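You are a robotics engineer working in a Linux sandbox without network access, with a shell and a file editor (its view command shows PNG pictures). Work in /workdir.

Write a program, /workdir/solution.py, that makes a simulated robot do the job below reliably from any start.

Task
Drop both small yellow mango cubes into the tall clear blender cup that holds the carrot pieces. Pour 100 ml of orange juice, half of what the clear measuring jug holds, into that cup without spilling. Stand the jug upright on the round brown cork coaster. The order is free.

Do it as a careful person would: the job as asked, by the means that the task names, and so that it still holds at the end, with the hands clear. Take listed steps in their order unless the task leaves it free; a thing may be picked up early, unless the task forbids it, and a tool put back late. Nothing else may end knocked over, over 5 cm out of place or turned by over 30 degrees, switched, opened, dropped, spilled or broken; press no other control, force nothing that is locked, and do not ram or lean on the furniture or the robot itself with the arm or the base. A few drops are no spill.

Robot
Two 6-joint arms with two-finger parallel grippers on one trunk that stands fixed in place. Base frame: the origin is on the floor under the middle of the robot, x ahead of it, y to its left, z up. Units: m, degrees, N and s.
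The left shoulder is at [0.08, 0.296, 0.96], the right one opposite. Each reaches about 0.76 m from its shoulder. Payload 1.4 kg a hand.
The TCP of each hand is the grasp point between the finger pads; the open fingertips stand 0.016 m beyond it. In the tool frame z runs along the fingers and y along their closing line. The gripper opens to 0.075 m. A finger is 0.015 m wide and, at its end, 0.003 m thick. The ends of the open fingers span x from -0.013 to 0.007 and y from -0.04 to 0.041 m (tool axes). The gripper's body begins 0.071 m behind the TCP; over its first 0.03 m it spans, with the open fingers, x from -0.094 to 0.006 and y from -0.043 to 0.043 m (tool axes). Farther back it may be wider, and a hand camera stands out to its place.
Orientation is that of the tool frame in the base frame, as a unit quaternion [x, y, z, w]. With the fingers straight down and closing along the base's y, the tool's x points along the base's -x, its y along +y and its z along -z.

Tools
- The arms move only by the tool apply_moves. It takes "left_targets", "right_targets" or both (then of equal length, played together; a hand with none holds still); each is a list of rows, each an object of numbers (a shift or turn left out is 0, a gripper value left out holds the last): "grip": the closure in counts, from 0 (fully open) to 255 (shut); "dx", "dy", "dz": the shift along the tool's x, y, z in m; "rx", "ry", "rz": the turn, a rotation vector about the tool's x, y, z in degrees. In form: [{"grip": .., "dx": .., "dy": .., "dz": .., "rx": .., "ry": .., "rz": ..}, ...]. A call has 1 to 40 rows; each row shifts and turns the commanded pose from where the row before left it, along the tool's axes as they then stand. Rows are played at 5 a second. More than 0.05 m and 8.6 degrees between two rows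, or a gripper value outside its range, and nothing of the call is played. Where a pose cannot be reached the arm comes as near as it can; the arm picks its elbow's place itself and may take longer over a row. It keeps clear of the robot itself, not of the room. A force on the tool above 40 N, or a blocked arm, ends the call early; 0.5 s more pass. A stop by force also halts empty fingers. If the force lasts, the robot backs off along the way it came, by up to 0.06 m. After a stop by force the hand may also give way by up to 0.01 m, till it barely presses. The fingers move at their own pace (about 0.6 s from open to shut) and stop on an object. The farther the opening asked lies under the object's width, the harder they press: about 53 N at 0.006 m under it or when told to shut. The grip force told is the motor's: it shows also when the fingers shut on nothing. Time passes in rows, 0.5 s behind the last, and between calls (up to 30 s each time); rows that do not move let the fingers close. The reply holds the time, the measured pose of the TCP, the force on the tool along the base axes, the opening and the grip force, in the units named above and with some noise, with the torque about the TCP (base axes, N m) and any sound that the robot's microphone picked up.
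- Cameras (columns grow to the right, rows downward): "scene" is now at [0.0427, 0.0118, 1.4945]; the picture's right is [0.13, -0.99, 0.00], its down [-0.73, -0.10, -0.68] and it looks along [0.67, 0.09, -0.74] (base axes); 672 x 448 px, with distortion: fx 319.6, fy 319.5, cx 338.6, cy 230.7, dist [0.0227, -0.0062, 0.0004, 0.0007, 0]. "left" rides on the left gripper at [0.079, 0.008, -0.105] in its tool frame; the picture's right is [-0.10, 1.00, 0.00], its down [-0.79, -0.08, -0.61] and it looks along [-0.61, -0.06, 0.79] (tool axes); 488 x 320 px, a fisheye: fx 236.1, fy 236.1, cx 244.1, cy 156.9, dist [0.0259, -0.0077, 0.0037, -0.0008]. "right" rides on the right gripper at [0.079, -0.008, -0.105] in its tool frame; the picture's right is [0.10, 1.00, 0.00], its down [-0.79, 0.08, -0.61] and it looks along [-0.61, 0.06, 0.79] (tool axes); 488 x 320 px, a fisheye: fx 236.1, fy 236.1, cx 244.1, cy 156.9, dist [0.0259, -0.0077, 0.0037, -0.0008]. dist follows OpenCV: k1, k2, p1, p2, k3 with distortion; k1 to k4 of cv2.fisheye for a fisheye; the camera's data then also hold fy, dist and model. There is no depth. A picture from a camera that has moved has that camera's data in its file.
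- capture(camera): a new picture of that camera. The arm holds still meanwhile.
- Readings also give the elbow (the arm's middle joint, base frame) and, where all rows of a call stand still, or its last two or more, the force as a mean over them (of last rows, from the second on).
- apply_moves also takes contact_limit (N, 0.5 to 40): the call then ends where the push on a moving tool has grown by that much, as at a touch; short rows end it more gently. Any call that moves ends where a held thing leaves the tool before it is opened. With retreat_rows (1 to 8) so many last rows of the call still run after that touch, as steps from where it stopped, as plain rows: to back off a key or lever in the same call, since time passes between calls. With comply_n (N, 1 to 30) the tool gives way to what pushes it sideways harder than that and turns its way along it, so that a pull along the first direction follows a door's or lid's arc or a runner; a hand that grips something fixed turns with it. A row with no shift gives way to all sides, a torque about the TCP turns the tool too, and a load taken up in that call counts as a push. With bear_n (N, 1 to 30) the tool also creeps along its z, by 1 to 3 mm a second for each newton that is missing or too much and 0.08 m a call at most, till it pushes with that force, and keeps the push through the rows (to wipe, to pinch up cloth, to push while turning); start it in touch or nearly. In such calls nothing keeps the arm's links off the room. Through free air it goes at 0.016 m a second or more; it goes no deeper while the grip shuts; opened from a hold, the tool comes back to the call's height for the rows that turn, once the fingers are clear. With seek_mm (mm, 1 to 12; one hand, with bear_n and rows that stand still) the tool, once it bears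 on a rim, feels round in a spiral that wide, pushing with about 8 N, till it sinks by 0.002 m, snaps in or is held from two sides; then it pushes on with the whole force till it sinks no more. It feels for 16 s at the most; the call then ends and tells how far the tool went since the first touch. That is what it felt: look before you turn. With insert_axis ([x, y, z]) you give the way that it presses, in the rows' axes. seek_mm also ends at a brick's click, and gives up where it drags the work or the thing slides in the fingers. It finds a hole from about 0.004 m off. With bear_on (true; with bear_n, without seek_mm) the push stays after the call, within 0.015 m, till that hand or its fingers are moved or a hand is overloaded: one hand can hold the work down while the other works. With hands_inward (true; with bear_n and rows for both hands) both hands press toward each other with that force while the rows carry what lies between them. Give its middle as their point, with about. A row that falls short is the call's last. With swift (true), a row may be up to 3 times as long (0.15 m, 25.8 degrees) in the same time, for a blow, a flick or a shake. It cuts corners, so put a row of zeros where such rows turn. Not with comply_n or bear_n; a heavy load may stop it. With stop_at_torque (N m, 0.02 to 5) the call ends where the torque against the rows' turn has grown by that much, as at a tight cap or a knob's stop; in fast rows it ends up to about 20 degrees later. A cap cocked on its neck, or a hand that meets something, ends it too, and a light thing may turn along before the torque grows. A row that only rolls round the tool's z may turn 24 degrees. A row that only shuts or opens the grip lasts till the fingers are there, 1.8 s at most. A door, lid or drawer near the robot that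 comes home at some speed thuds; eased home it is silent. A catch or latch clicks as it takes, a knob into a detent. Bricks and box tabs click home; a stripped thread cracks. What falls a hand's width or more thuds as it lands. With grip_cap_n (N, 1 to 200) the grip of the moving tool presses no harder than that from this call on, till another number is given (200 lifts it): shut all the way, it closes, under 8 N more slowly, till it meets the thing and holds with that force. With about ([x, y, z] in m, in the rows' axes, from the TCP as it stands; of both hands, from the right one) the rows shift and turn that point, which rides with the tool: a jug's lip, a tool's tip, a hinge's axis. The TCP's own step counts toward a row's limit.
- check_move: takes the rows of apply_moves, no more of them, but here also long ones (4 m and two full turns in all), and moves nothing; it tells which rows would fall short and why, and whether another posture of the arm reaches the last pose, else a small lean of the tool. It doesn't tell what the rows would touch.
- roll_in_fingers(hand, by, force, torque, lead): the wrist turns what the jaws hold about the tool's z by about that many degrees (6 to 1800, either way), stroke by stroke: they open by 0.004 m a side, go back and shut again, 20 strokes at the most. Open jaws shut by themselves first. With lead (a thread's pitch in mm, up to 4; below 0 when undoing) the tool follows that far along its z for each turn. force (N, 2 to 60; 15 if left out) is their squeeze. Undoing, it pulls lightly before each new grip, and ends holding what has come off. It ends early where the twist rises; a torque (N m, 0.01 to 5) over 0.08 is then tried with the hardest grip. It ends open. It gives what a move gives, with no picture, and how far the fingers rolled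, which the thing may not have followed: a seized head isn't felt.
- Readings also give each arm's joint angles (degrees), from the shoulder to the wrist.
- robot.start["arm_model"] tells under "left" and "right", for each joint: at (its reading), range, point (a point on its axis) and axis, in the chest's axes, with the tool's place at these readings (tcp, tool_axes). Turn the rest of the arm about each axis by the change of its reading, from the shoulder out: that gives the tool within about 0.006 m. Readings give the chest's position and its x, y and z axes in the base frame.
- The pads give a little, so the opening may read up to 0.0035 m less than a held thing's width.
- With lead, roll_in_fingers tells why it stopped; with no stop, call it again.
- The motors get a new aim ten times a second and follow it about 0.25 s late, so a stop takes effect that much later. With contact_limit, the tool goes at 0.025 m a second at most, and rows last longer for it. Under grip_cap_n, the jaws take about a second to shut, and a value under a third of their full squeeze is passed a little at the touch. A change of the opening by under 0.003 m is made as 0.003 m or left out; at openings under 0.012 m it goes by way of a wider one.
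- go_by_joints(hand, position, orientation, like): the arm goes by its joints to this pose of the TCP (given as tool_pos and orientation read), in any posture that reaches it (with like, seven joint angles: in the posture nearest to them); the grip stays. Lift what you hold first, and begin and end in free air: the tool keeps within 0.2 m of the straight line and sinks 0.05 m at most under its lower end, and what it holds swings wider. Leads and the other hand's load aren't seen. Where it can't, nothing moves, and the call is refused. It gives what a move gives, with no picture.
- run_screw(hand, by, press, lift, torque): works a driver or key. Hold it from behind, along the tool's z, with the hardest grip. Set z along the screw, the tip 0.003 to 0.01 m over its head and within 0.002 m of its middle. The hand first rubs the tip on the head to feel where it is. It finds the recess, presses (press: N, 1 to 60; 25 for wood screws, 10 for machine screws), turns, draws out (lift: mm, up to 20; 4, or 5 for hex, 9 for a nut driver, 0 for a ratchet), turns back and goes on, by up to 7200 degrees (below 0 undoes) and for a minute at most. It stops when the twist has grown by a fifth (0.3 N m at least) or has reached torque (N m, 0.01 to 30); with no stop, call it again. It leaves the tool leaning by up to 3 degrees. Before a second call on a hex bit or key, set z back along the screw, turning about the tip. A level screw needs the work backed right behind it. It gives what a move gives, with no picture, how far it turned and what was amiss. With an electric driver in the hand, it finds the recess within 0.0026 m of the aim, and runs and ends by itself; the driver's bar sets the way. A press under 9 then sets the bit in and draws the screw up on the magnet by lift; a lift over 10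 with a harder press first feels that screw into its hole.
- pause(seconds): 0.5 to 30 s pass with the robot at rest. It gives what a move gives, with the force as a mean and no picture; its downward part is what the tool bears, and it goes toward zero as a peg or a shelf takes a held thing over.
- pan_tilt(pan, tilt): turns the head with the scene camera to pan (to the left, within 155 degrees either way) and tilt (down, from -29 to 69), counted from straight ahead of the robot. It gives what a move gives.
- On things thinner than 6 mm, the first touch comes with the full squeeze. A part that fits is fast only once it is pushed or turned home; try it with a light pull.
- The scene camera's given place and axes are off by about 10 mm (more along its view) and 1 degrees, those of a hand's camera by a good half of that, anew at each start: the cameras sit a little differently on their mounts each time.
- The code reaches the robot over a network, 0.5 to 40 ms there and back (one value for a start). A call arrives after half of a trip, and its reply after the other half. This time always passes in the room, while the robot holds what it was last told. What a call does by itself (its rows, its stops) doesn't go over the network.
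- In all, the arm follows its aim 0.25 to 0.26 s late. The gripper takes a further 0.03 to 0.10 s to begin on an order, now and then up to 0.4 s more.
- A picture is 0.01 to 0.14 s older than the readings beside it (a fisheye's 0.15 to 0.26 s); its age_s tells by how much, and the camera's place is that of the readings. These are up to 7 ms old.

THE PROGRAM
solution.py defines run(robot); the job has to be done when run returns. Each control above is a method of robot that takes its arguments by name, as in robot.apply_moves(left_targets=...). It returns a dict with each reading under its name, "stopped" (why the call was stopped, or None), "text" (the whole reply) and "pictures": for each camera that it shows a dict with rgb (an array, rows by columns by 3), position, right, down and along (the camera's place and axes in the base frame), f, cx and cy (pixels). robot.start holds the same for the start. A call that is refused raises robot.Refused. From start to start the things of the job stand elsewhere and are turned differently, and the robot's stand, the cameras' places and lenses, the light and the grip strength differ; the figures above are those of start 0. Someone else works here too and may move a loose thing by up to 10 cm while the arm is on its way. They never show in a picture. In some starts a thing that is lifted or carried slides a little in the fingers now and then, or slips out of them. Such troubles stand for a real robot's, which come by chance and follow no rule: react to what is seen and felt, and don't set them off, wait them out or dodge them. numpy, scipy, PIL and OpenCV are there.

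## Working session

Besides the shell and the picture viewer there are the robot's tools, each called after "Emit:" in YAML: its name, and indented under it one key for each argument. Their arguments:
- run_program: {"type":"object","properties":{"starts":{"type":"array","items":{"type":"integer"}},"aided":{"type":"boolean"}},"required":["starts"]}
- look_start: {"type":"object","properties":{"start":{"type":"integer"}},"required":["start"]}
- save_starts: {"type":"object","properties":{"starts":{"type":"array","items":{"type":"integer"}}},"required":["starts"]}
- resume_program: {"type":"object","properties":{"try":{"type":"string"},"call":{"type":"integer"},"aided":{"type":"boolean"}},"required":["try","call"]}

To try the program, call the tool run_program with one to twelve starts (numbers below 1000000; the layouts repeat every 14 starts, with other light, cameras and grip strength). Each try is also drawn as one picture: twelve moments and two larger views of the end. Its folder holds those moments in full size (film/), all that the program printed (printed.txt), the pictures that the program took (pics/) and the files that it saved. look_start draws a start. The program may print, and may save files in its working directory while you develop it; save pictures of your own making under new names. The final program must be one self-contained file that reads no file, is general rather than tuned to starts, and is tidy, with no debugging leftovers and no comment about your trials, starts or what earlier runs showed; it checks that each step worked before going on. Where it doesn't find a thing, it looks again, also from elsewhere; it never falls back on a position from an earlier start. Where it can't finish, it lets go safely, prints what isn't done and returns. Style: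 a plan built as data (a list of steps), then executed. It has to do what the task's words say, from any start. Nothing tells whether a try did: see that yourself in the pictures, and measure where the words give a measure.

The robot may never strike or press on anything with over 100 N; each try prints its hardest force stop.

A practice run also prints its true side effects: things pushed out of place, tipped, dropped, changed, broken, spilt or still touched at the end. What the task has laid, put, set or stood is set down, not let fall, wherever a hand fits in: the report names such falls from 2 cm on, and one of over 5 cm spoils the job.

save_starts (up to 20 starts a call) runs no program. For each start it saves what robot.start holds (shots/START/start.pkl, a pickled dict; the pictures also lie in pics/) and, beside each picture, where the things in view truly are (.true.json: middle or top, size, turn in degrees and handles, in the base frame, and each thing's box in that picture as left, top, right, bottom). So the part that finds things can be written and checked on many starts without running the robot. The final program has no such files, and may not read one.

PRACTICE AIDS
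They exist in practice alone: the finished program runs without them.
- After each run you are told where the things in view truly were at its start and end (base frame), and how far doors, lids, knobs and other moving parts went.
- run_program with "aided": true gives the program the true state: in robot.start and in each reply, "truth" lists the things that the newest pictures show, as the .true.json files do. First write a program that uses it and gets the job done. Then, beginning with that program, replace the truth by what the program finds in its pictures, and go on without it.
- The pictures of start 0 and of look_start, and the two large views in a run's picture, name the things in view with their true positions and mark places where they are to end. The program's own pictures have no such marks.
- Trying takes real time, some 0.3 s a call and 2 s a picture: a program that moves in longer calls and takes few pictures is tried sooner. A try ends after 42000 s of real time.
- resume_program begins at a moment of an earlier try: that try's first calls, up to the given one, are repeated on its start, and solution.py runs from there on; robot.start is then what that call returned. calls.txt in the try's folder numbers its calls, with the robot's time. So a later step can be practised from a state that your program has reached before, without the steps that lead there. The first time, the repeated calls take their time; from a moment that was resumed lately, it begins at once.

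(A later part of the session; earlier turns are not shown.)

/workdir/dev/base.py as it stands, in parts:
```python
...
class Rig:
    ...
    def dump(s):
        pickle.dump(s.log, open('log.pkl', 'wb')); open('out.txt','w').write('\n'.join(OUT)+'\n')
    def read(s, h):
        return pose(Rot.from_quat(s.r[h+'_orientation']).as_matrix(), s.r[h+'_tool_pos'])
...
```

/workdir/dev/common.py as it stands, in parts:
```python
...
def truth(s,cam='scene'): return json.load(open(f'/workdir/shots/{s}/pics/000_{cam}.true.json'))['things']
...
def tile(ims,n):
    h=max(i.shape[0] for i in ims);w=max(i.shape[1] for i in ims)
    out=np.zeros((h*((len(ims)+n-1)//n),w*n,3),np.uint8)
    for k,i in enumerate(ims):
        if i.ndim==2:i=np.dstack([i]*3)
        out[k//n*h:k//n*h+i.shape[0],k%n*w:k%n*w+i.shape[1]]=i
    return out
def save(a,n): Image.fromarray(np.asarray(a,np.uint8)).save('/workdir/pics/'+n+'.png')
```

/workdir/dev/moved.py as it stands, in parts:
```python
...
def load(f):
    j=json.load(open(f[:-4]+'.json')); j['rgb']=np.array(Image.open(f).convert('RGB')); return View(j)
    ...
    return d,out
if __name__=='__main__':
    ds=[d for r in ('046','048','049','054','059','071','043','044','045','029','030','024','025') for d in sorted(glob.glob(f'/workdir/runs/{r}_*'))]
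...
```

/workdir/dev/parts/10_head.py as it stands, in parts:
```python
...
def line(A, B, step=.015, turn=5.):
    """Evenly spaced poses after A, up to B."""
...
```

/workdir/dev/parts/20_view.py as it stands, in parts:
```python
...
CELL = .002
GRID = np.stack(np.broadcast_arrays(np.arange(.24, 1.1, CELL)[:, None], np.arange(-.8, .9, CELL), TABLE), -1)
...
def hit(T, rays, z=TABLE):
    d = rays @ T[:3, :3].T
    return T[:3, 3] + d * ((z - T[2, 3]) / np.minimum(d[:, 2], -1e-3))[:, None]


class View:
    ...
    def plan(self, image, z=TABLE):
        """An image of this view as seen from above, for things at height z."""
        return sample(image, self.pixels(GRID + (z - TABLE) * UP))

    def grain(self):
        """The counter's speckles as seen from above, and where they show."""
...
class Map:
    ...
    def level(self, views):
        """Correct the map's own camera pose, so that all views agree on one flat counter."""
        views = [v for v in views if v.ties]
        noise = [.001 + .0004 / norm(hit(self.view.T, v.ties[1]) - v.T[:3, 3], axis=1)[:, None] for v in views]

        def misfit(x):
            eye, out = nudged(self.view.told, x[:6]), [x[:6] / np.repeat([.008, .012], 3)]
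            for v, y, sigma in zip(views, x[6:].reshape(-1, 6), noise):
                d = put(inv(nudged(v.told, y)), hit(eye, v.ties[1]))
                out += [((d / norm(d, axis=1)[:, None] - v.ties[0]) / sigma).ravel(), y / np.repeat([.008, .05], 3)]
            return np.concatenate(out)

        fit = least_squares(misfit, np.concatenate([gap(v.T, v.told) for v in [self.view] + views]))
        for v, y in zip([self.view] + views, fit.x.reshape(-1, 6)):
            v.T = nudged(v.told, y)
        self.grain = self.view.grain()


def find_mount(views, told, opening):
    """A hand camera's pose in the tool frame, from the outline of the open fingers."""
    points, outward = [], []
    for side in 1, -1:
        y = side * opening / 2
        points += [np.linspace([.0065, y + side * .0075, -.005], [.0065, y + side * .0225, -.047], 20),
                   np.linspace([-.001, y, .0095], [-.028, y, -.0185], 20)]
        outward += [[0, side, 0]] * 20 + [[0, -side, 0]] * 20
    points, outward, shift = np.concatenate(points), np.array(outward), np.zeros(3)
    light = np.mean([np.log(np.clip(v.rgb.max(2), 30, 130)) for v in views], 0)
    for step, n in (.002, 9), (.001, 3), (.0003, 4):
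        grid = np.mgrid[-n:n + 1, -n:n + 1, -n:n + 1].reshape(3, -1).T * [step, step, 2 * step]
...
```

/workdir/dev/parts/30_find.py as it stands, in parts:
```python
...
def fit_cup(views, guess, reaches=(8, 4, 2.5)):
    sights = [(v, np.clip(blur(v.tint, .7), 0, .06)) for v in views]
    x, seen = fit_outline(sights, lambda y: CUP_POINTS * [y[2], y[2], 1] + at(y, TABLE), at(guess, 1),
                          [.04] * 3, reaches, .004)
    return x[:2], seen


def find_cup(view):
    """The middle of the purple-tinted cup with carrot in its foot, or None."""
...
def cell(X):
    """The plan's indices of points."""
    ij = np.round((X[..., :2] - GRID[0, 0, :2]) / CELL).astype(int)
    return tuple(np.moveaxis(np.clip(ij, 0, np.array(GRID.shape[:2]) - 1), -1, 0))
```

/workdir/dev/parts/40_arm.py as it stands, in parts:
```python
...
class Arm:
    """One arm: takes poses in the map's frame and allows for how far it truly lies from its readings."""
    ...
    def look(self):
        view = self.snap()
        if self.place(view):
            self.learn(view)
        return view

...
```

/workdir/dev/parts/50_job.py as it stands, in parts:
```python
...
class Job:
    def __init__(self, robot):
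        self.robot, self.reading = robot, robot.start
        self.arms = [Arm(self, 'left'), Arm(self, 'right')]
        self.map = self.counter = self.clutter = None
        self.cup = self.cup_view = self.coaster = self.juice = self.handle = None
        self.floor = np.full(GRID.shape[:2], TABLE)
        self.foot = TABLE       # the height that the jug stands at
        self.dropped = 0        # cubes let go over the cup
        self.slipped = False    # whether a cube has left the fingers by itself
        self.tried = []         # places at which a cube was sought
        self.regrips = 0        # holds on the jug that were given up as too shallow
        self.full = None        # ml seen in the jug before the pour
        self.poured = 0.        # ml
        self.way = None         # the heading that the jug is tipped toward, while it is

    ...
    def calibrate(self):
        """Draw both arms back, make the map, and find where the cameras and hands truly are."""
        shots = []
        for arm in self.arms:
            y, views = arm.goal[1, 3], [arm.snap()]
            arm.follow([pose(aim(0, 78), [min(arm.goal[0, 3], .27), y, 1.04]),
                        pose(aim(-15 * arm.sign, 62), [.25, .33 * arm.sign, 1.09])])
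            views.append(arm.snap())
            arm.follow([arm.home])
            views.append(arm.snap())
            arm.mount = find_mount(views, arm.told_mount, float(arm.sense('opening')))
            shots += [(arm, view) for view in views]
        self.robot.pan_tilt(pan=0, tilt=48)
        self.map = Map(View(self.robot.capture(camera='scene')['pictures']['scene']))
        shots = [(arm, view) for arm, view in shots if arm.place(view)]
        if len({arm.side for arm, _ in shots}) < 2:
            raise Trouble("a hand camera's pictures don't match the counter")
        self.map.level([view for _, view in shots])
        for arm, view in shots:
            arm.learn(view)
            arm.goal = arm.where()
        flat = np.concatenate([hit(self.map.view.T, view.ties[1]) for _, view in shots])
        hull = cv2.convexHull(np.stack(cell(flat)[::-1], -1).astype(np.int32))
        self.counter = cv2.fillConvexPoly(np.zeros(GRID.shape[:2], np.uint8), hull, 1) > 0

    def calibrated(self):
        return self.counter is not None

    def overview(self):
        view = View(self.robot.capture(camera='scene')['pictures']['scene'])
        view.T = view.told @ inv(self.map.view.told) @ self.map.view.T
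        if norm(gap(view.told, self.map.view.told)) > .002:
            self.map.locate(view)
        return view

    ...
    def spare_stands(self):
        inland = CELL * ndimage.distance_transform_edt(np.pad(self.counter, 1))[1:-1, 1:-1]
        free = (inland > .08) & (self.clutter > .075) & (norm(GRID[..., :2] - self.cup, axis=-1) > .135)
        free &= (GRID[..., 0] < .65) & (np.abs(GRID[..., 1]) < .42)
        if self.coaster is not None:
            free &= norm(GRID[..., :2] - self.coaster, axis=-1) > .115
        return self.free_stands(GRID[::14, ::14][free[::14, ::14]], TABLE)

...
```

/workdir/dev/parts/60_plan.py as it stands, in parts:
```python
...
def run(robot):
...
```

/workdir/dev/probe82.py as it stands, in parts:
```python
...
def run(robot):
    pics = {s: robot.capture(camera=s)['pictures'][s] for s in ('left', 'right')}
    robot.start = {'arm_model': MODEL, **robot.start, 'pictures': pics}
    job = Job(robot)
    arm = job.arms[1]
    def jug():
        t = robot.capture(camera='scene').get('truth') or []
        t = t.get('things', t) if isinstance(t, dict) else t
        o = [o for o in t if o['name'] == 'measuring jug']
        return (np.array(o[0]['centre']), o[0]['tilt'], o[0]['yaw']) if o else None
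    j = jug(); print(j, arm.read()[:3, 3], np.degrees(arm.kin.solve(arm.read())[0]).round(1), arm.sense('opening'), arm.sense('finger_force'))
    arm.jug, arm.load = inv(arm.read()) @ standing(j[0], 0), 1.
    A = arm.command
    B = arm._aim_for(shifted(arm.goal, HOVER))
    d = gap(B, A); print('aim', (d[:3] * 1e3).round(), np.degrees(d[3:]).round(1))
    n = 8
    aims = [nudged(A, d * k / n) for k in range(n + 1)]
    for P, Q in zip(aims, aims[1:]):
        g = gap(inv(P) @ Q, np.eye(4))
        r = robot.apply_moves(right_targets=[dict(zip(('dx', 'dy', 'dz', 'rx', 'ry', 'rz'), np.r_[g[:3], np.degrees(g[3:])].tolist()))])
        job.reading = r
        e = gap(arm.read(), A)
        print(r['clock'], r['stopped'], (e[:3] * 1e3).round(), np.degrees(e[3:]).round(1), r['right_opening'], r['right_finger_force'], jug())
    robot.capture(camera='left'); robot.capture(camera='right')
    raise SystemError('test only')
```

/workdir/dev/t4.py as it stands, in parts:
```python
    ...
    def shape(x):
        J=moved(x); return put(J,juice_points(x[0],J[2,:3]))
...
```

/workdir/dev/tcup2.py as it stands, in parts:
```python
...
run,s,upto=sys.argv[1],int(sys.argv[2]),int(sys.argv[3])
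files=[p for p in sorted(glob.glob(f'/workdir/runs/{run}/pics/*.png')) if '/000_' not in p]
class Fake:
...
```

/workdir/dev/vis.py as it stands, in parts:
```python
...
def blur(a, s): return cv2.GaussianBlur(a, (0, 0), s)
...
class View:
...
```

```bash
cd /workdir/dev; cat > replay.py <<'EOF'
from lab import *
from PIL import Image
def raw(p):
    d=json.load(open(p[:-3]+'json'));d['rgb']=np.array(Image.open(p).convert('RGB'));return d
def replay(run):
    """Calibrated job, and a generator of (name, view) for all the later pictures."""
    s=int(run.split('start')[1])
    files=[p for p in sorted(glob.glob(f'/workdir/runs/{run}/pics/*.png')) if '/000_' not in p]
    class Fake:
        start=start(s)
        def capture(self,camera):
            p=files.pop(0);assert camera in p.split('/')[-1],(camera,p);return {'pictures':{camera:raw(p)}}
        def pan_tilt(self,**k):pass
    Arm.follow=lambda *a,**k:None
    job=Job(Fake());job.calibrate()
    def rest():
        while files:
            name=files[0].split('/')[-1][:-4]
            yield name,(job.overview() if 'scene' in name else job.arms['right' in name].look())
    return job,rest()
EOF
cat > tcup3.py <<'EOF'
from replay import *
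from multiprocessing import Pool
def one(run):
    job,rest=replay(run);out=[];vs=[]
    for name,v in rest:
        if job.cup is None: job.cup_view=v;job.cup=find_cup(v)
        vs.append((name,v.T,v.told,None if v.ties is None else len(v.ties[0])))
        place,seen=fit_cup([v],job.cup,(8,4,2.5) if v.fisheye else (3,2.5))
        f=find_cup(v)
        out.append((name,None if v.ties is None else len(v.ties[0]),place-job.cup,seen,None if f is None else f-job.cup,v.T[:3,3],np.degrees(np.arcsin(v.T[2,2]))))
    pickle.dump(dict(views=vs,cup=job.cup,counter=job.counter,out=out,mapT=job.map.view.T),open(f'rep_{run}.pkl','wb'))
    return run
if __name__=='__main__':
    with Pool(2) as p: print(p.map(one,sys.argv[1:],1))
EOF
export OMP_NUM_THREADS=1 OPENBLAS_NUM_THREADS=1; time timeout 570 python3 tcup3.py 072_start79 071_start79 071_start80 071_start81 071_start82 071_start83 071_start84 071_start85
python3 - <<'EOF'
import pickle,numpy as np,glob
for f in sorted(glob.glob('rep_*.pkl')):
    d=pickle.load(open(f,'rb'));print(f,(d['cup']*1e3).round(),'hull front',.24+.002*np.argmax(d['counter'][:,400]))
    for name,ties,off,seen,found,eye,pitch in d['out']:
        if pitch>5 and eye[2]<1.3 and seen>.08 and np.linalg.norm(eye[:2]-d['cup'])>.2 and (f=='rep_072_start79.pkl' or int(name[:3])<400 and seen>.15): print('  ',name,ties,(off*1e3).round(),'%.2f'%seen,None if found is None else (found*1e3).round(),'pitch %.0f'%pitch)
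EOF
```

```text
['072_start79', '071_start79', '071_start80', '071_start81', '071_start82', '071_start83', '071_start84', '071_start85']
rep_071_start79.pkl [525.  -3.] hull front 0.27999999999999997
   111_left 317 [ 3. -3.] 0.24 None pitch 7
   123_left 261 [-2. -2.] 0.17 None pitch 7
   130_right 326 [ -1. -10.] 0.34 None pitch 13
   140_right 244 [ -1. -10.] 0.30 None pitch 14
   147_right 242 [-1. -7.] 0.29 None pitch 14
   149_right 242 [-1. -7.] 0.30 None pitch 14
   154_right 234 [-1. -8.] 0.36 None pitch 14
   157_right 228 [ -1. -10.] 0.36 None pitch 14
   159_right 231 [-1. -9.] 0.36 None pitch 14
   161_right 225 [-2. -6.] 0.34 None pitch 14
   164_right 235 [-2. -6.] 0.30 None pitch 14
   167_right 241 [-1. -7.] 0.29 None pitch 14
rep_071_start80.pkl [527.   1.] hull front 0.286
   118_left 282 [ 7. -5.] 0.55 [ 7. -5.] pitch 6
   122_left 209 [ 6. -3.] 0.47 [ 5. -3.] pitch 11
   164_left 389 [ 2. -1.] 0.54 [ 2. -1.] pitch 14
   172_left 265 [ 3. -1.] 0.47 [ 3. -1.] pitch 14
   180_left 264 [ 2. -0.] 0.57 [ 3. -1.] pitch 14
   182_left 264 [ 3. -1.] 0.61 [ 4. -1.] pitch 14
   187_left 261 [0. 1.] 0.61 [0. 1.] pitch 14
   189_left 261 [ 3. -1.] 0.60 [ 3. -1.] pitch 14
   192_left 259 [ 1. -0.] 0.59 [ 1. -0.] pitch 14
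   194_left 259 [-1.  1.] 0.41 [-10.   5.] pitch 14
   197_left 259 [ 1. -0.] 0.56 [ 2. -0.] pitch 14
   199_left 259 [-2.  2.] 0.56 [-1.  2.] pitch 14
rep_071_start81.pkl [529.  -3.] hull front 0.26
   126_left 362 [-2.  2.] 0.79 [-2.  2.] pitch 14
   136_left 403 [-3.  2.] 0.74 [-3.  2.] pitch 14
   143_left 404 [-2.  2.] 0.85 [-2.  2.] pitch 14
   145_left 406 [-1.  2.] 0.76 [-1.  2.] pitch 14
   151_left 400 [-3.  2.] 0.70 [-3.  2.] pitch 14
   153_left 395 [-3.  2.] 0.84 [-3.  2.] pitch 14
   155_left 399 [-5.  3.] 0.76 [-5.  3.] pitch 14
   158_left 397 [-3.  3.] 0.74 [2. 1.] pitch 14
   160_left 400 [-5.  4.] 0.75 [-5.  4.] pitch 14
   163_left 400 [-2.  3.] 0.78 [14. -5.] pitch 14
   165_left 398 [-1.  2.] 0.85 [-0.  1.] pitch 14
   171_right 251 [ -7. -10.] 0.62 [-7. -9.] pitch 6
rep_071_start82.pkl [581.  48.] hull front 0.32799999999999996
   125_left 198 [  2. -12.] 0.38 None pitch 8
   128_left 191 [-4. -4.] 0.41 None pitch 6
   168_right 375 [-7. -3.] 0.71 [-7. -3.] pitch 14
   178_right 389 [-8. -3.] 0.70 [-8. -4.] pitch 14
   185_right 388 [-9. -4.] 0.70 [-9. -4.] pitch 14
   187_right 391 [-8. -3.] 0.70 [-8. -3.] pitch 14
   192_right 390 [-8. -3.] 0.72 [-8. -4.] pitch 14
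   194_right 388 [-18.  -9.] 0.72 [-18.  -9.] pitch 14
   196_right 387 [-14.  -7.] 0.65 [-17.  -9.] pitch 14
   199_right 387 [-15.  -7.] 0.64 [-15.  -7.] pitch 14
   201_right 388 [-13.  -6.] 0.64 [14. 19.] pitch 14
   203_right 387 [-10.  -5.] 0.61 [3. 9.] pitch 14
   206_right 387 [-16.  -8.] 0.68 None pitch 14
   208_right 386 [-18.  -8.] 0.65 [118.  51.] pitch 14
   214_left 239 [-13.   4.] 0.31 None pitch 6
   217_left 241 [-10.   6.] 0.31 None pitch 6
rep_071_start83.pkl [581.   2.] hull front 0.274
   115_left 375 [-0. -2.] 0.41 [ 331. -201.] pitch 7
   119_left 366 [-2. -4.] 0.35 None pitch 8
   141_right 310 [ 1. -2.] 0.23 None pitch 7
   147_right 405 [-5. -6.] 0.19 None pitch 7
   153_right 430 [-1. -3.] 0.20 None pitch 8
   161_left 448 [-3. -1.] 0.51 [-3. -1.] pitch 13
   170_left 310 [-4.  1.] 0.54 [-5.  1.] pitch 13
   178_left 305 [-1. -1.] 0.59 [-1. -1.] pitch 13
   181_left 306 [-3.  0.] 0.59 [-3.  0.] pitch 13
   185_left 301 [-6.  1.] 0.66 [-7.  2.] pitch 13
   188_left 301 [-5.  1.] 0.69 [-5.  1.] pitch 13
   190_left 299 [-8.  2.] 0.70 [-8.  2.] pitch 13
   192_left 300 [-7.  2.] 0.66 [-7.  2.] pitch 13
   194_left 296 [-8.  2.] 0.65 [-8.  2.] pitch 13
   198_left 299 [-5.  1.] 0.61 [-5.  1.] pitch 13
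   201_left 299 [-6.  1.] 0.62 [-5.  1.] pitch 13
   207_right 208 [-0.  2.] 0.42 None pitch 7
   211_right 263 [-3. -1.] 0.57 [-9. 11.] pitch 6
rep_071_start84.pkl [534.   1.] hull front 0.286
   098_left 321 [-3.  1.] 0.31 None pitch 7
   103_left 448 [-4.  1.] 0.25 None pitch 7
   124_left 324 [-1.  1.] 0.41 [-1.  1.] pitch 7
   129_left 451 [-1.  1.] 0.39 None pitch 7
   137_left 410 [-2.  1.] 0.44 [-2.  1.] pitch 7
   140_left 307 [-7.  2.] 0.24 None pitch 8
   145_left 276 [-6.  0.] 0.28 None pitch 8
   168_right 358 [0. 2.] 0.49 [0. 2.] pitch 7
   173_right 345 [-2.  1.] 0.45 [-2.  1.] pitch 7
   194_right 328 [-1.  2.] 0.44 None pitch 7
   199_right 316 [-2.  1.] 0.54 [-2.  1.] pitch 7
   206_right 351 [-1.  1.] 0.47 [-1.  1.] pitch 7
   215_left 292 [-3.  1.] 0.81 [ 198. -122.] pitch 14
   225_left 370 [-2.  1.] 0.74 [ 176. -108.] pitch 14
   231_left 366 [-1.  1.] 0.76 [ 168. -103.] pitch 14
   235_left 370 [-2.  1.] 0.78 [ 170. -104.] pitch 14
   286_left 323 [-3.  2.] 0.80 [ 185. -114.] pitch 13
   295_left 384 [-2.  1.] 0.76 [ 174. -107.] pitch 13
   301_left 385 [-3.  2.] 0.74 [ 165. -102.] pitch 13
   304_left 384 [-2.  1.] 0.72 [ 168. -103.] pitch 13
   308_left 381 [-1.  1.] 0.80 [-1.  1.] pitch 13
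   310_left 381 [-2.  1.] 0.78 [-2.  1.] pitch 13
   312_left 381 [-1.  1.] 0.74 [-1.  1.] pitch 13
   314_left 381 [-3.  2.] 0.79 [-2.  2.] pitch 13
   317_left 381 [-2.  2.] 0.74 [-2.  2.] pitch 13
   319_left 380 [-2.  2.] 0.78 [-2.  2.] pitch 13
   322_left 380 [-2.  1.] 0.82 [113. -74.] pitch 13
   324_left 380 [-3.  2.] 0.75 [-3.  2.] pitch 13
   330_right 234 [-0.  1.] 0.34 None pitch 6
   334_right 220 [-1.  1.] 0.28 None pitch 6
rep_071_start85.pkl [525. -50.] hull front 0.26
   109_left 330 [ 2. -9.] 0.61 [ 2. -9.] pitch 7
   115_left 216 [ 1. -6.] 0.57 None pitch 7
   121_left 339 [ 2. -6.] 0.49 [ 2. -6.] pitch 7
   131_right 347 [-11.  -4.] 0.56 [-9. -3.] pitch 14
   141_right 349 [-10.  -3.] 0.59 [-7. -2.] pitch 14
   148_right 349 [-12.  -4.] 0.59 [-10.  -3.] pitch 14
   150_right 351 [-12.  -4.] 0.57 [-11.  -4.] pitch 14
   155_right 345 [-12.  -4.] 0.56 [-10.  -4.] pitch 14
   157_right 345 [-13.  -4.] 0.54 [-11.  -3.] pitch 14
   160_right 342 [-13.  -4.] 0.55 [-12.  -4.] pitch 14
   162_right 341 [-12.  -4.] 0.56 [-13.  -4.] pitch 14
   164_right 340 [-13.  -4.] 0.55 [75. 35.] pitch 14
   167_right 340 [-17.  -5.] 0.51 [78. 36.] pitch 14
   170_right 338 [-16.  -5.] 0.51 [77. 36.] pitch 14
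rep_072_start79.pkl [525.  -3.] hull front 0.286
   141_left 313 [-0. -2.] 0.19 None pitch 7
   147_left 280 [-0. -0.] 0.14 None pitch 7
   153_left 260 [-1. -1.] 0.19 None pitch 7
   155_left 454 [ 0. -7.] 0.49 [  18. -452.] pitch 8
   159_left 423 [ 0. -6.] 0.44 [  10. -380.] pitch 8
   182_left 256 [ 2. -1.] 0.20 None pitch 7
   187_left 395 [ 1. -0.] 0.25 None pitch 8
   192_left 383 [ 3. -1.] 0.24 None pitch 7
   195_left 257 [ -0. -10.] 0.55 None pitch 8
   198_left 222 [-0. -8.] 0.55 [  -8. -615.] pitch 8
   240_right 345 [-12.  -7.] 0.55 [-7. -1.] pitch 14
   289_right 340 [-6. -2.] 0.60 [-7. -2.] pitch 13
   331_right 289 [-2. -1.] 0.68 [-3. -1.] pitch 13
   341_right 310 [-2. -1.] 0.66 [-3. -1.] pitch 13
   348_right 310 [1. 1.] 0.70 [0. 1.] pitch 14
   350_right 312 [-0.  0.] 0.66 [-0.  0.] pitch 14
   355_right 308 [-6. -3.] 0.61 [-6. -3.] pitch 14
   357_right 308 [-8. -4.] 0.61 [-9. -5.] pitch 14
   359_right 306 [-11.  -6.] 0.56 [-13.  -7.] pitch 14
   361_right 309 [-14.  -7.] 0.60 [-14.  -7.] pitch 14
   363_right 308 [-12.  -6.] 0.57 [-12.  -6.] pitch 14
   366_right 309 [-9. -5.] 0.55 [1. 5.] pitch 13
   368_right 307 [-12.  -6.] 0.57 [17. 20.] pitch 14
real	2m27.933s
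user	4m44.861s
sys	0m6.453s
```

```bash
cd /workdir/dev; cat > tedge.py <<'EOF'
from replay import *
ims=[]
for run in ('071_start82','071_start81','071_start83','071_start85'):
    d=pickle.load(open(f'rep_{run}.pkl','rb'))
    p=[p for p in sorted(glob.glob(f'/workdir/runs/{run}/pics/*_scene.png'))][1]
    v=View(raw(p));v.T=d['mapT']
    im=np.clip(v.plan(v.rgb),0,255).astype(np.uint8)
    cs=cv2.findContours(d['counter'].astype(np.uint8),cv2.RETR_EXTERNAL,cv2.CHAIN_APPROX_SIMPLE)[0]
    cv2.drawContours(im,cs,-1,(255,0,0),1)
    g=v.plan(v.rgb.mean(2)); 
    e=blur(np.abs(blur(g,.8)-blur(g,3)),3)
    for x in np.arange(.25,.5,.05): cv2.line(im,(0,int((x-.24)/.002)),(20,int((x-.24)/.002)),(0,255,0),1)
    ims+= [im[:300][::-1,::-1],np.clip(e*12,0,255).astype(np.uint8)[:300][::-1,::-1]]
    prof=np.median(np.abs(blur(g,.8)-blur(g,3))[:,250:550],axis=1)
    print(run,prof[10:90:2].round(0), [ (o['name'],o['centre'][0]) for o in truth(int(run[-2:])) if 'door' in o['name'] or 'coaster' in o['name']])
save(tile(ims,2),'z')
EOF
python3 tedge.py
```

```text
071_start82 [ 2.  2.  1.  3.  3.  2.  3.  1.  2.  1.  1.  1.  2.  3.  1.  3.  3.  2.  3.  2.  5.  5.  7.  9.  9. 13. 11. 10.  8.  9. 11.  9.  8. 10.  8.  8.  8.  7.  9.  8.] [('coaster', 0.428), ('right island crockery cupboard door', 0.404)]
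071_start81 [ 4.  3.  2.  2.  3.  4.  4.  3.  7.  7. 13. 14. 12. 16. 11.  9. 10. 10. 11. 11. 11. 10. 10. 10. 10. 10. 11.  9. 10. 12. 10.  9.  9.  9.  8.  8.  8.  9.  8.  8.] [('coaster', 0.499)]
071_start83 [ 1.  2.  1.  2.  2.  3.  3.  2.  1.  1.  1.  1.  2.  2.  2.  3.  3.  1.  3.  2.  4.  3.  6.  8.  6. 13. 10.  8.  8.  8.  9.  8.  9.  8.  9.  8.  8.  7.  8.  8.] [('coaster', 0.521), ('right island crockery cupboard door', 0.404)]
071_start85 [ 2.  2.  2.  3.  1.  3.  3.  4.  4.  8.  9.  5. 13. 10.  9.  8.  8. 10.  8.  9.  8.  8.  8.  9.  8. 10.  8.  9.  8.  8. 10.  7.  8.  7.  7.  7.  7.  7.  8.  8.] [('coaster', 0.412)]
```

View /workdir/pics/z.png

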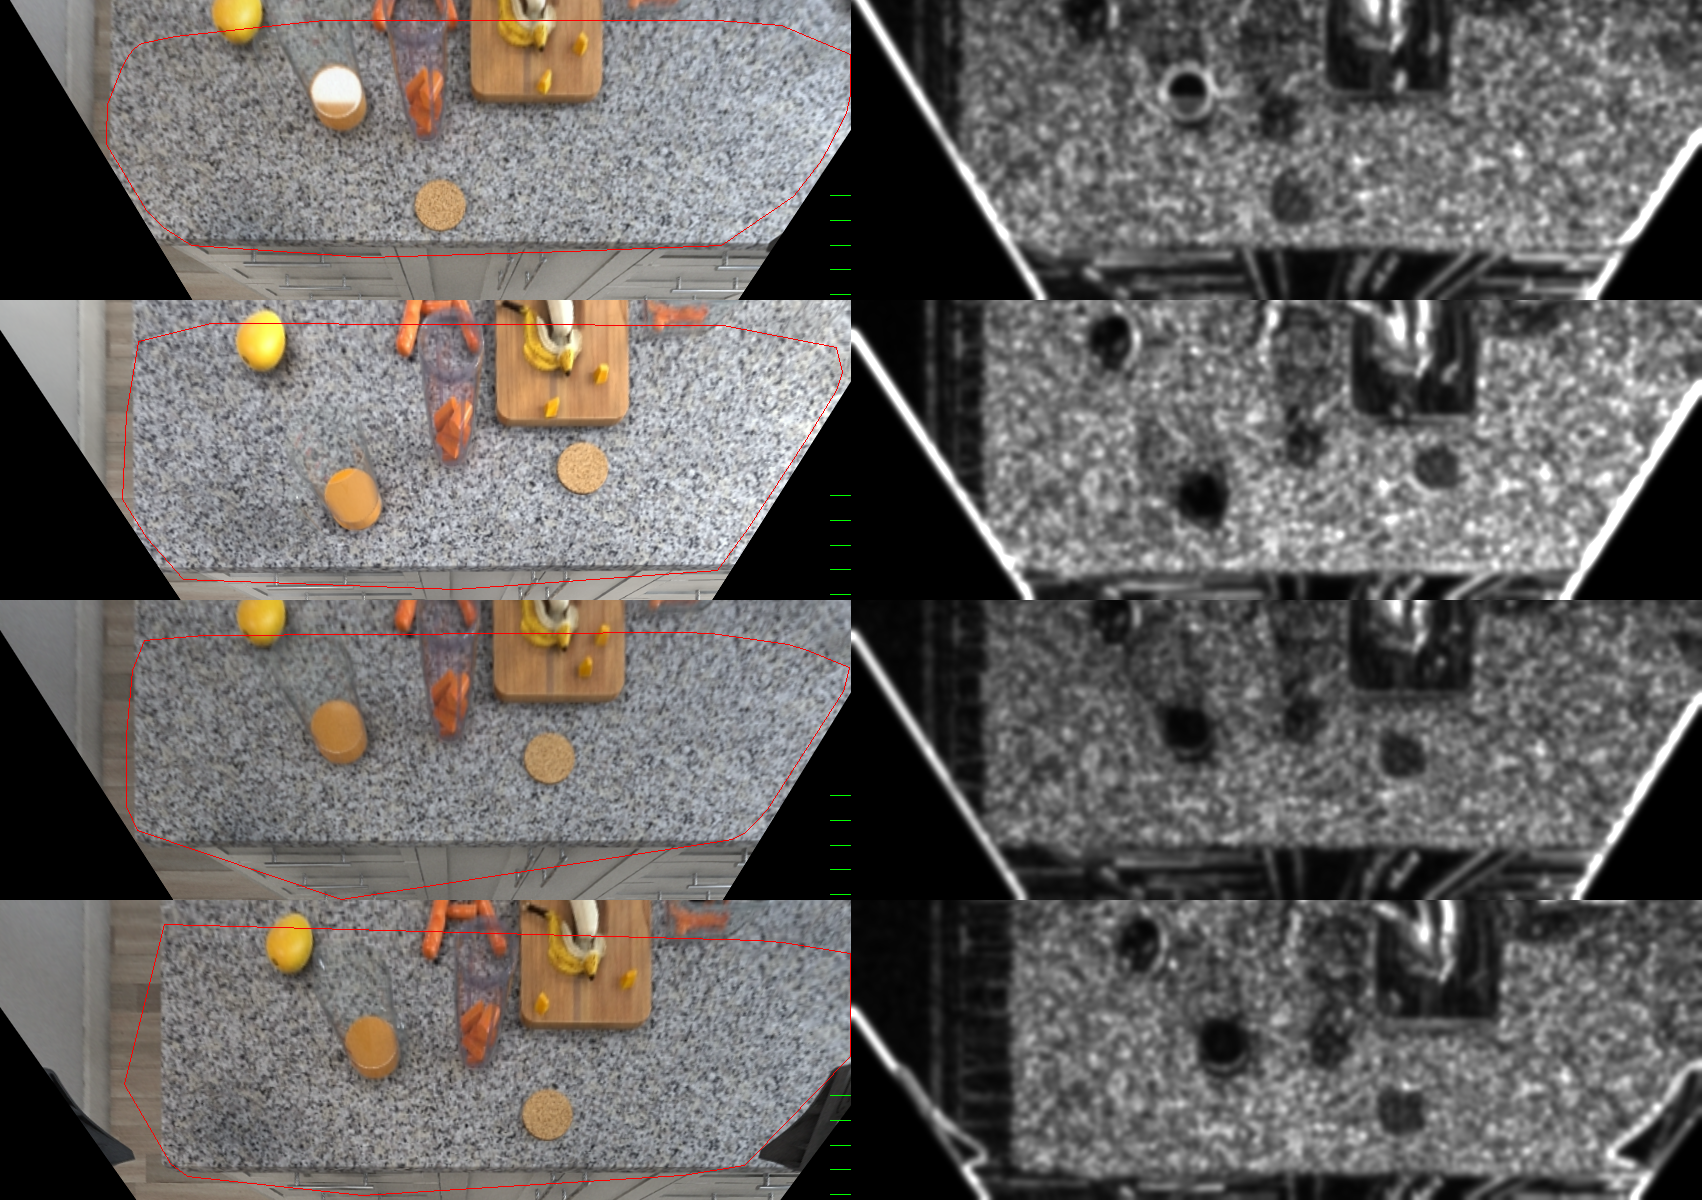

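```bash
cd /workdir/dev; cat t21.py carrystats.py t20.py lint.py; python3 -c "
from common import *
print(truth(1000)[:6])"
```

```text
from lab import *
import os
from multiprocessing import Pool
def work(run):
    out=[]
    for v in views(run):
        if v.tag!='held' or v.spread[3]<.01: continue
        tr=[o for o in v.truth or [] if o['name']=='measuring jug']
        row=[run,v.call,tilt_of(v.guess)]
        for w in (1,2.5):
            J,s=find_rim(v,v.guess,v.grip,HELD*w)
            row+=[s,norm(J[:3,3]-v.guess[:3,3])*1e3,(put(J,[.0185,0,.0725])[2]-tr[0]['centre'][2])*1e3 if tr else np.nan,tilt_of(J)-tr[0]['tilt'] if tr else np.nan,(put(inv(J),v.grip)[2]-.133)*1e3]
        out.append(row)
    return out
runs=[os.path.basename(d) for d in sorted(glob.glob('/workdir/runs/0*')) if os.path.exists(d+'/views.pkl') and os.path.basename(d)>='009']
with Pool(4) as p: R=sum(p.map(work,runs),[])
pickle.dump(R,open('t21.pkl','wb'))
print(len(R))
for r in R:
    if r[3]<.8 or r[4]>10 or abs(r[5])>5 or abs(r[4]-r[9])>8: print(r[0],r[1],'t%.0f'%r[2],'| s %.2f move %.0f dz %.0f dtilt %.0f g %.0f | s %.2f move %.0f dz %.0f dtilt %.0f g %.0f'%tuple(r[3:]))


# ---- practice only: many pinches of the cubes
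PICKS, ROUNDS = 6, 1
def run(robot):
    import json
    job, log = Job(robot), []
    job.calibrate()
    plain = Arm.pinch
    def pinch(arm):
        for i in range(ROUNDS):
            if i:
                arm.grip(PINCH)
            t = job.reading['clock']
            plain(arm)
            log.append(dict(pick=pick, m='E', o=float(arm.sense('opening')), f=float(arm.sense('finger_force')), t=job.reading['clock'] - t))
            if log[-1]['f'] < 1:
                break
    Arm.pinch = pinch
    for pick in range(PICKS):
        try:
            view = job.survey()
            job.tried = []
            cubes = sorted(job.loose_cubes(view), key=lambda p: p[0])
            job.pick_cube(cubes[pick % len(cubes)], view.T[:3, 3])
            arm = next(arm for arm in job.arms if arm.cube is not None)
            log[-1]['lifted'] = float(arm.sense('opening')), float(arm.sense('finger_force'))
            above = job.over_cup(arm, .055)
            beside = shifted(above, [-.06, .09 * np.sign(arm.cube[1, 3] - job.cup[1]), 0])
            if arm.room(beside) > ROOM and arm.clearance(beside) > CLEAR:
                arm.travel(beside)
            arm.travel(above)
            arm.settle(pose(above[:3, :3], at(job.cup, TABLE + CUP_H + .027)), .004)
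            log.append(dict(pick=pick, m='over', o=float(arm.sense('opening')), f=float(arm.sense('finger_force'))))
            arm.travel(arm.stand_off(arm.cube, .01, .045))
            log.append(dict(pick=pick, m='back', o=float(arm.sense('opening')), f=float(arm.sense('finger_force'))))
            job.put_cube_back(arm)
        except Exception as e:
            log.append(dict(pick=pick, err=repr(e)))
            for arm in job.arms:
                arm.cube = None
        json.dump(log, open('grips.json', 'w'))
from lab import *
V=[v for v in views('024_start23') if v.tag=='held']
ims=[]
for v in V[1:4]:
    im=np.clip(v.rgb,0,255).astype(np.uint8);im=cv2.resize(im,None,fx=1.4,fy=1.4,interpolation=cv2.INTER_CUBIC);b=im.copy()
    for J,c in ((v.guess,(0,255,0)),(v.found,(255,0,255))):
        for p in v.pixels(put(J,np.r_[RIM,MARKS])): cv2.circle(b,tuple(int(x) for x in (p+.5)*1.4),1,c,-1)
    ims+=[im[::-1,::-1],b[::-1,::-1]]
save(tile(ims[:2]+[ims[2],ims[5]],2),'z')
import ast,glob,builtins,symtable
src=''.join(open(f).read() for f in sorted(glob.glob('/workdir/dev/parts/*.py')));t=ast.parse(src)
own={}
for c in [n for n in t.body if isinstance(n,ast.ClassDef)]:
    own[c.name]={n.name for n in c.body if isinstance(n,ast.FunctionDef)}|{n.attr for n in ast.walk(c) if isinstance(n,ast.Attribute) and isinstance(n.ctx,ast.Store) and getattr(n.value,'id','')=='self'}
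    for n in ast.walk(c):
        if isinstance(n,ast.Attribute) and getattr(n.value,'id','')=='self' and n.attr not in own[c.name]: print('no attr',c.name,n.attr,n.lineno)
for n in ast.walk(t):
    if isinstance(n,ast.Attribute):
        k={'arm':'Arm','other':'Arm','job':'Job','Job':'Job','view':'View','kin':'Kinematics','map':'Map'}.get(getattr(n.value,'id',getattr(n.value,'attr','')))
        if k and n.attr not in own[k]|({'read'} if k=='View' else set()): print('no attr',k,n.attr,n.lineno)
top=symtable.symtable(src,'s','exec');names={s.get_name() for s in top.get_symbols() if s.is_assigned() or s.is_imported() or s.is_namespace()}
def walk(tb):
    for s in tb.get_symbols():
        if s.is_global() and s.is_referenced() and s.get_name() not in names and not hasattr(builtins,s.get_name()): print('undefined',s.get_name(),tb.get_name())
    for c in tb.get_children(): walk(c)
walk(top)
used={n.id for n in ast.walk(t) if isinstance(n,ast.Name) and isinstance(n.ctx,ast.Load)}|{n.attr for n in ast.walk(t) if isinstance(n,ast.Attribute) and isinstance(n.ctx,ast.Load)}
print('unused',(names|set().union(*own.values()))-used-{'run','__init__'},'long',[i+1 for i,l in enumerate(src.split('\n')) if len(l)>120])
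[{'name': 'mango piece', 'centre': [0.612, -0.049, 0.933], 'size': [0.024, 0.022, 0.024], 'yaw': 147.0, 'tilt': 0, 'foot_top_z': [0.921, 0.945], 'box': [383, 179, 393, 191]}, {'name': 'blender cup', 'centre': [0.53, 0.099, 0.995], 'size': [0.091, 0.088, 0.19], 'yaw': -90.0, 'tilt': 0, 'foot_top_z': [0.9, 1.09], 'box': [304, 138, 348, 219]}, {'name': 'mango piece', 'centre': [0.684, -0.195, 0.932], 'size': [0.023, 0.023, 0.022], 'yaw': 35.0, 'tilt': 0, 'foot_top_z': [0.922, 0.943], 'box': [438, 167, 449, 177]}, {'name': 'measuring jug', 'centre': [0.542, 0.299, 0.972], 'size': [0.173, 0.12, 0.145], 'yaw': 62.0, 'tilt': 0, 'foot_top_z': [0.9, 1.045], 'handles': [[0.58, 0.37, 0.98]], 'box': [216, 142, 278, 216]}, {'name': 'coaster', 'centre': [0.416, 0.085, 0.903], 'size': [0.1, 0.1, 0.006], 'yaw': -9.0, 'tilt': 0, 'foot_top_z': [0.9, 0.906], 'box': [305, 230, 348, 267]}, {'name': 'carrot piece', 'centre': [0.521, 0.104, 0.938], 'size': [0.025, 0.026, 0.046], 'yaw': -39.0, 'tilt': 94, 'foot_top_z': [0.923, 0.954], 'box': [316, 196, 333, 213]}]
```

```bash
cd /workdir/dev; cp -r parts old/parts_final_f; python3 - <<'EOF'
import re
def sub(f,a,b):
    p='/workdir/dev/parts/'+f;t=open(p).read();assert t.count(a)==1,(f,a,t.count(a));open(p,'w').write(t.replace(a,b))
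sub('20_view.py','''        self.grain = self.view.grain()

''','''        self.grain = self.view.grain()

    def inland(self, views):
        """How far each point lies inside the counter: the part that these views share, from its front edge on."""
        flat = np.concatenate([hit(self.view.T, view.ties[1]) for view in views])
        hull = cv2.convexHull(np.stack(cell(flat)[::-1], -1).astype(np.int32))
        counter = cv2.fillConvexPoly(np.zeros(GRID.shape[:2], np.uint8), hull, 1)
        light = self.view.plan(self.view.rgb.mean(2))[GRID[:, 0, 0] < .64][:, np.abs(GRID[0, :, 1]) < .4]
        rough = np.median(np.abs(blur(light, .8) - blur(light, 3)), axis=1)
        speckled = ndimage.minimum_filter1d(rough, 15) > .6 * np.median(rough)     # less the slab's front face
        counter[:speckled.argmax()] = 0
        return CELL * ndimage.distance_transform_edt(np.pad(counter, 1))[1:-1, 1:-1]

''')
sub('50_job.py','''        flat = np.concatenate([hit(self.map.view.T, view.ties[1]) for _, view in shots])
        hull = cv2.convexHull(np.stack(cell(flat)[::-1], -1).astype(np.int32))
        self.counter = cv2.fillConvexPoly(np.zeros(GRID.shape[:2], np.uint8), hull, 1) > 0
''','''        self.inland = self.map.inland([view for _, view in shots])
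''')
sub('50_job.py','self.map = self.counter = self.clutter = None','self.map = self.inland = self.clutter = None')
sub('50_job.py','return self.counter is not None','return self.inland is not None')
sub('50_job.py','''        inland = CELL * ndimage.distance_transform_edt(np.pad(self.counter, 1))[1:-1, 1:-1]
        free = (inland > .08) &''','''        free = (self.inland > .075) &''')
EOF
cat > tedge2.py <<'EOF'
from replay import *
from multiprocessing import Pool
def one(run):
    job,_=replay(run)
    return run,.24+.002*np.argmax(job.inland[:,[300,400,500]]>0,axis=0)
if __name__=='__main__':
    with Pool(2) as p:
        for r,e in p.map(one,sys.argv[1:],1): print(r,e*1e3)
EOF
export OMP_NUM_THREADS=1 OPENBLAS_NUM_THREADS=1; python3 tedge2.py 071_start{79,80,81,82,83,84,85} 072_start{81,82,85}
python3 - <<'EOF'
from common import *
for s in list(range(1000,1028))+[79,80,81,82,83,84,85]:
    t=truth(s)+truth(s,'left')+truth(s,'right')
    g=lambda n:next(([round(v,3) for v in o['centre'][:2]] for o in t if n in o['name']),None)
    print(s,s%14,'cup',g('blender cup'),'jug',g('measuring'),'coaster',g('coaster'),'door',g('crockery cupboard door'),g('utensil unit drawer'))
EOF
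```

```text
071_start79 [308. 308. 308.]
071_start80 [308. 308. 308.]
071_start81 [304. 304. 304.]
071_start82 [352. 352. 352.]
071_start83 [360. 360. 360.]
071_start84 [304. 304. 304.]
071_start85 [302. 302. 302.]
072_start81 [304. 304. 304.]
072_start82 [352. 352. 352.]
072_start85 [302. 302. 302.]
1000 6 cup [0.53, 0.099] jug [0.542, 0.299] coaster [0.416, 0.085] door None [0.552, 0.43]
1001 7 cup [0.53, 0.199] jug [0.574, 0.391] coaster [0.406, 0.144] door None [0.552, 0.53]
1002 8 cup [0.58, -0.051] jug [0.591, 0.287] coaster [0.441, -0.302] door [0.404, -0.419] [0.602, 0.28]
1003 9 cup [0.53, -0.001] jug [0.554, 0.173] coaster [0.407, -0.174] door None [0.552, 0.33]
1004 10 cup [0.53, -0.001] jug [0.463, 0.274] coaster [0.46, -0.232] door None [0.552, 0.33]
1005 11 cup [0.53, -0.001] jug [0.418, 0.196] coaster [0.499, -0.257] door None [0.552, 0.33]
1006 12 cup [0.58, 0.049] jug [0.618, 0.231] coaster [0.428, 0.021] door [0.404, -0.319] [0.602, 0.38]
1007 13 cup [0.58, -0.001] jug [0.562, 0.225] coaster [0.521, -0.199] door [0.404, -0.369] [0.602, 0.33]
1008 0 cup [0.53, -0.001] jug [0.436, 0.229] coaster [0.411, -0.034] door None [0.552, 0.33]
1009 1 cup [0.53, -0.051] jug [0.523, 0.139] coaster [0.412, -0.193] door None [0.552, 0.28]
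1010 2 cup [0.53, -0.001] jug [0.511, 0.273] coaster [0.355, -0.218] door None [0.552, 0.33]
1011 3 cup [0.53, -0.051] jug [0.428, 0.115] coaster [0.5, -0.231] door None [0.552, 0.28]
1012 4 cup [0.53, 0.099] jug [0.587, 0.267] coaster [0.453, -0.196] door None [0.552, 0.43]
1013 5 cup [0.58, 0.049] jug [0.522, 0.27] coaster [0.476, -0.132] door [0.404, -0.319] [0.602, 0.38]
1014 6 cup [0.53, 0.099] jug [0.542, 0.299] coaster [0.416, 0.085] door None [0.552, 0.43]
1015 7 cup [0.53, 0.199] jug [0.574, 0.391] coaster [0.406, 0.144] door None [0.552, 0.53]
1016 8 cup [0.58, -0.051] jug [0.591, 0.287] coaster [0.441, -0.302] door [0.404, -0.419] [0.602, 0.28]
1017 9 cup [0.53, -0.001] jug [0.554, 0.173] coaster [0.407, -0.174] door None [0.552, 0.33]
1018 10 cup [0.53, -0.001] jug [0.463, 0.274] coaster [0.46, -0.232] door None [0.552, 0.33]
1019 11 cup [0.53, -0.001] jug [0.418, 0.196] coaster [0.499, -0.257] door None [0.552, 0.33]
1020 12 cup [0.58, 0.049] jug [0.618, 0.231] coaster [0.428, 0.021] door [0.404, -0.319] [0.602, 0.38]
1021 13 cup [0.58, -0.001] jug [0.562, 0.225] coaster [0.521, -0.199] door [0.404, -0.369] [0.602, 0.33]
1022 0 cup [0.53, -0.001] jug [0.436, 0.229] coaster [0.411, -0.034] door None [0.552, 0.33]
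1023 1 cup [0.53, -0.051] jug [0.523, 0.139] coaster [0.412, -0.193] door None [0.552, 0.28]
1024 2 cup [0.53, -0.001] jug [0.511, 0.273] coaster [0.355, -0.218] door None [0.552, 0.33]
1025 3 cup [0.53, -0.051] jug [0.428, 0.115] coaster [0.5, -0.231] door None [0.552, 0.28]
1026 4 cup [0.53, 0.099] jug [0.587, 0.267] coaster [0.453, -0.196] door None [0.552, 0.43]
1027 5 cup [0.58, 0.049] jug [0.522, 0.27] coaster [0.476, -0.132] door [0.404, -0.319] [0.602, 0.38]
79 9 cup [0.53, -0.001] jug [0.554, 0.173] coaster [0.407, -0.174] door None [0.552, 0.33]
80 10 cup [0.53, -0.001] jug [0.463, 0.274] coaster [0.46, -0.232] door None [0.552, 0.33]
81 11 cup [0.53, -0.001] jug [0.418, 0.196] coaster [0.499, -0.257] door None [0.552, 0.33]
82 12 cup [0.58, 0.049] jug [0.618, 0.231] coaster [0.428, 0.021] door [0.404, -0.319] [0.602, 0.38]
83 13 cup [0.58, -0.001] jug [0.562, 0.225] coaster [0.521, -0.199] door [0.404, -0.369] [0.602, 0.33]
84 0 cup [0.53, -0.001] jug [0.436, 0.229] coaster [0.411, -0.034] door None [0.552, 0.33]
85 1 cup [0.53, -0.051] jug [0.523, 0.139] coaster [0.412, -0.193] door None [0.552, 0.28]
```

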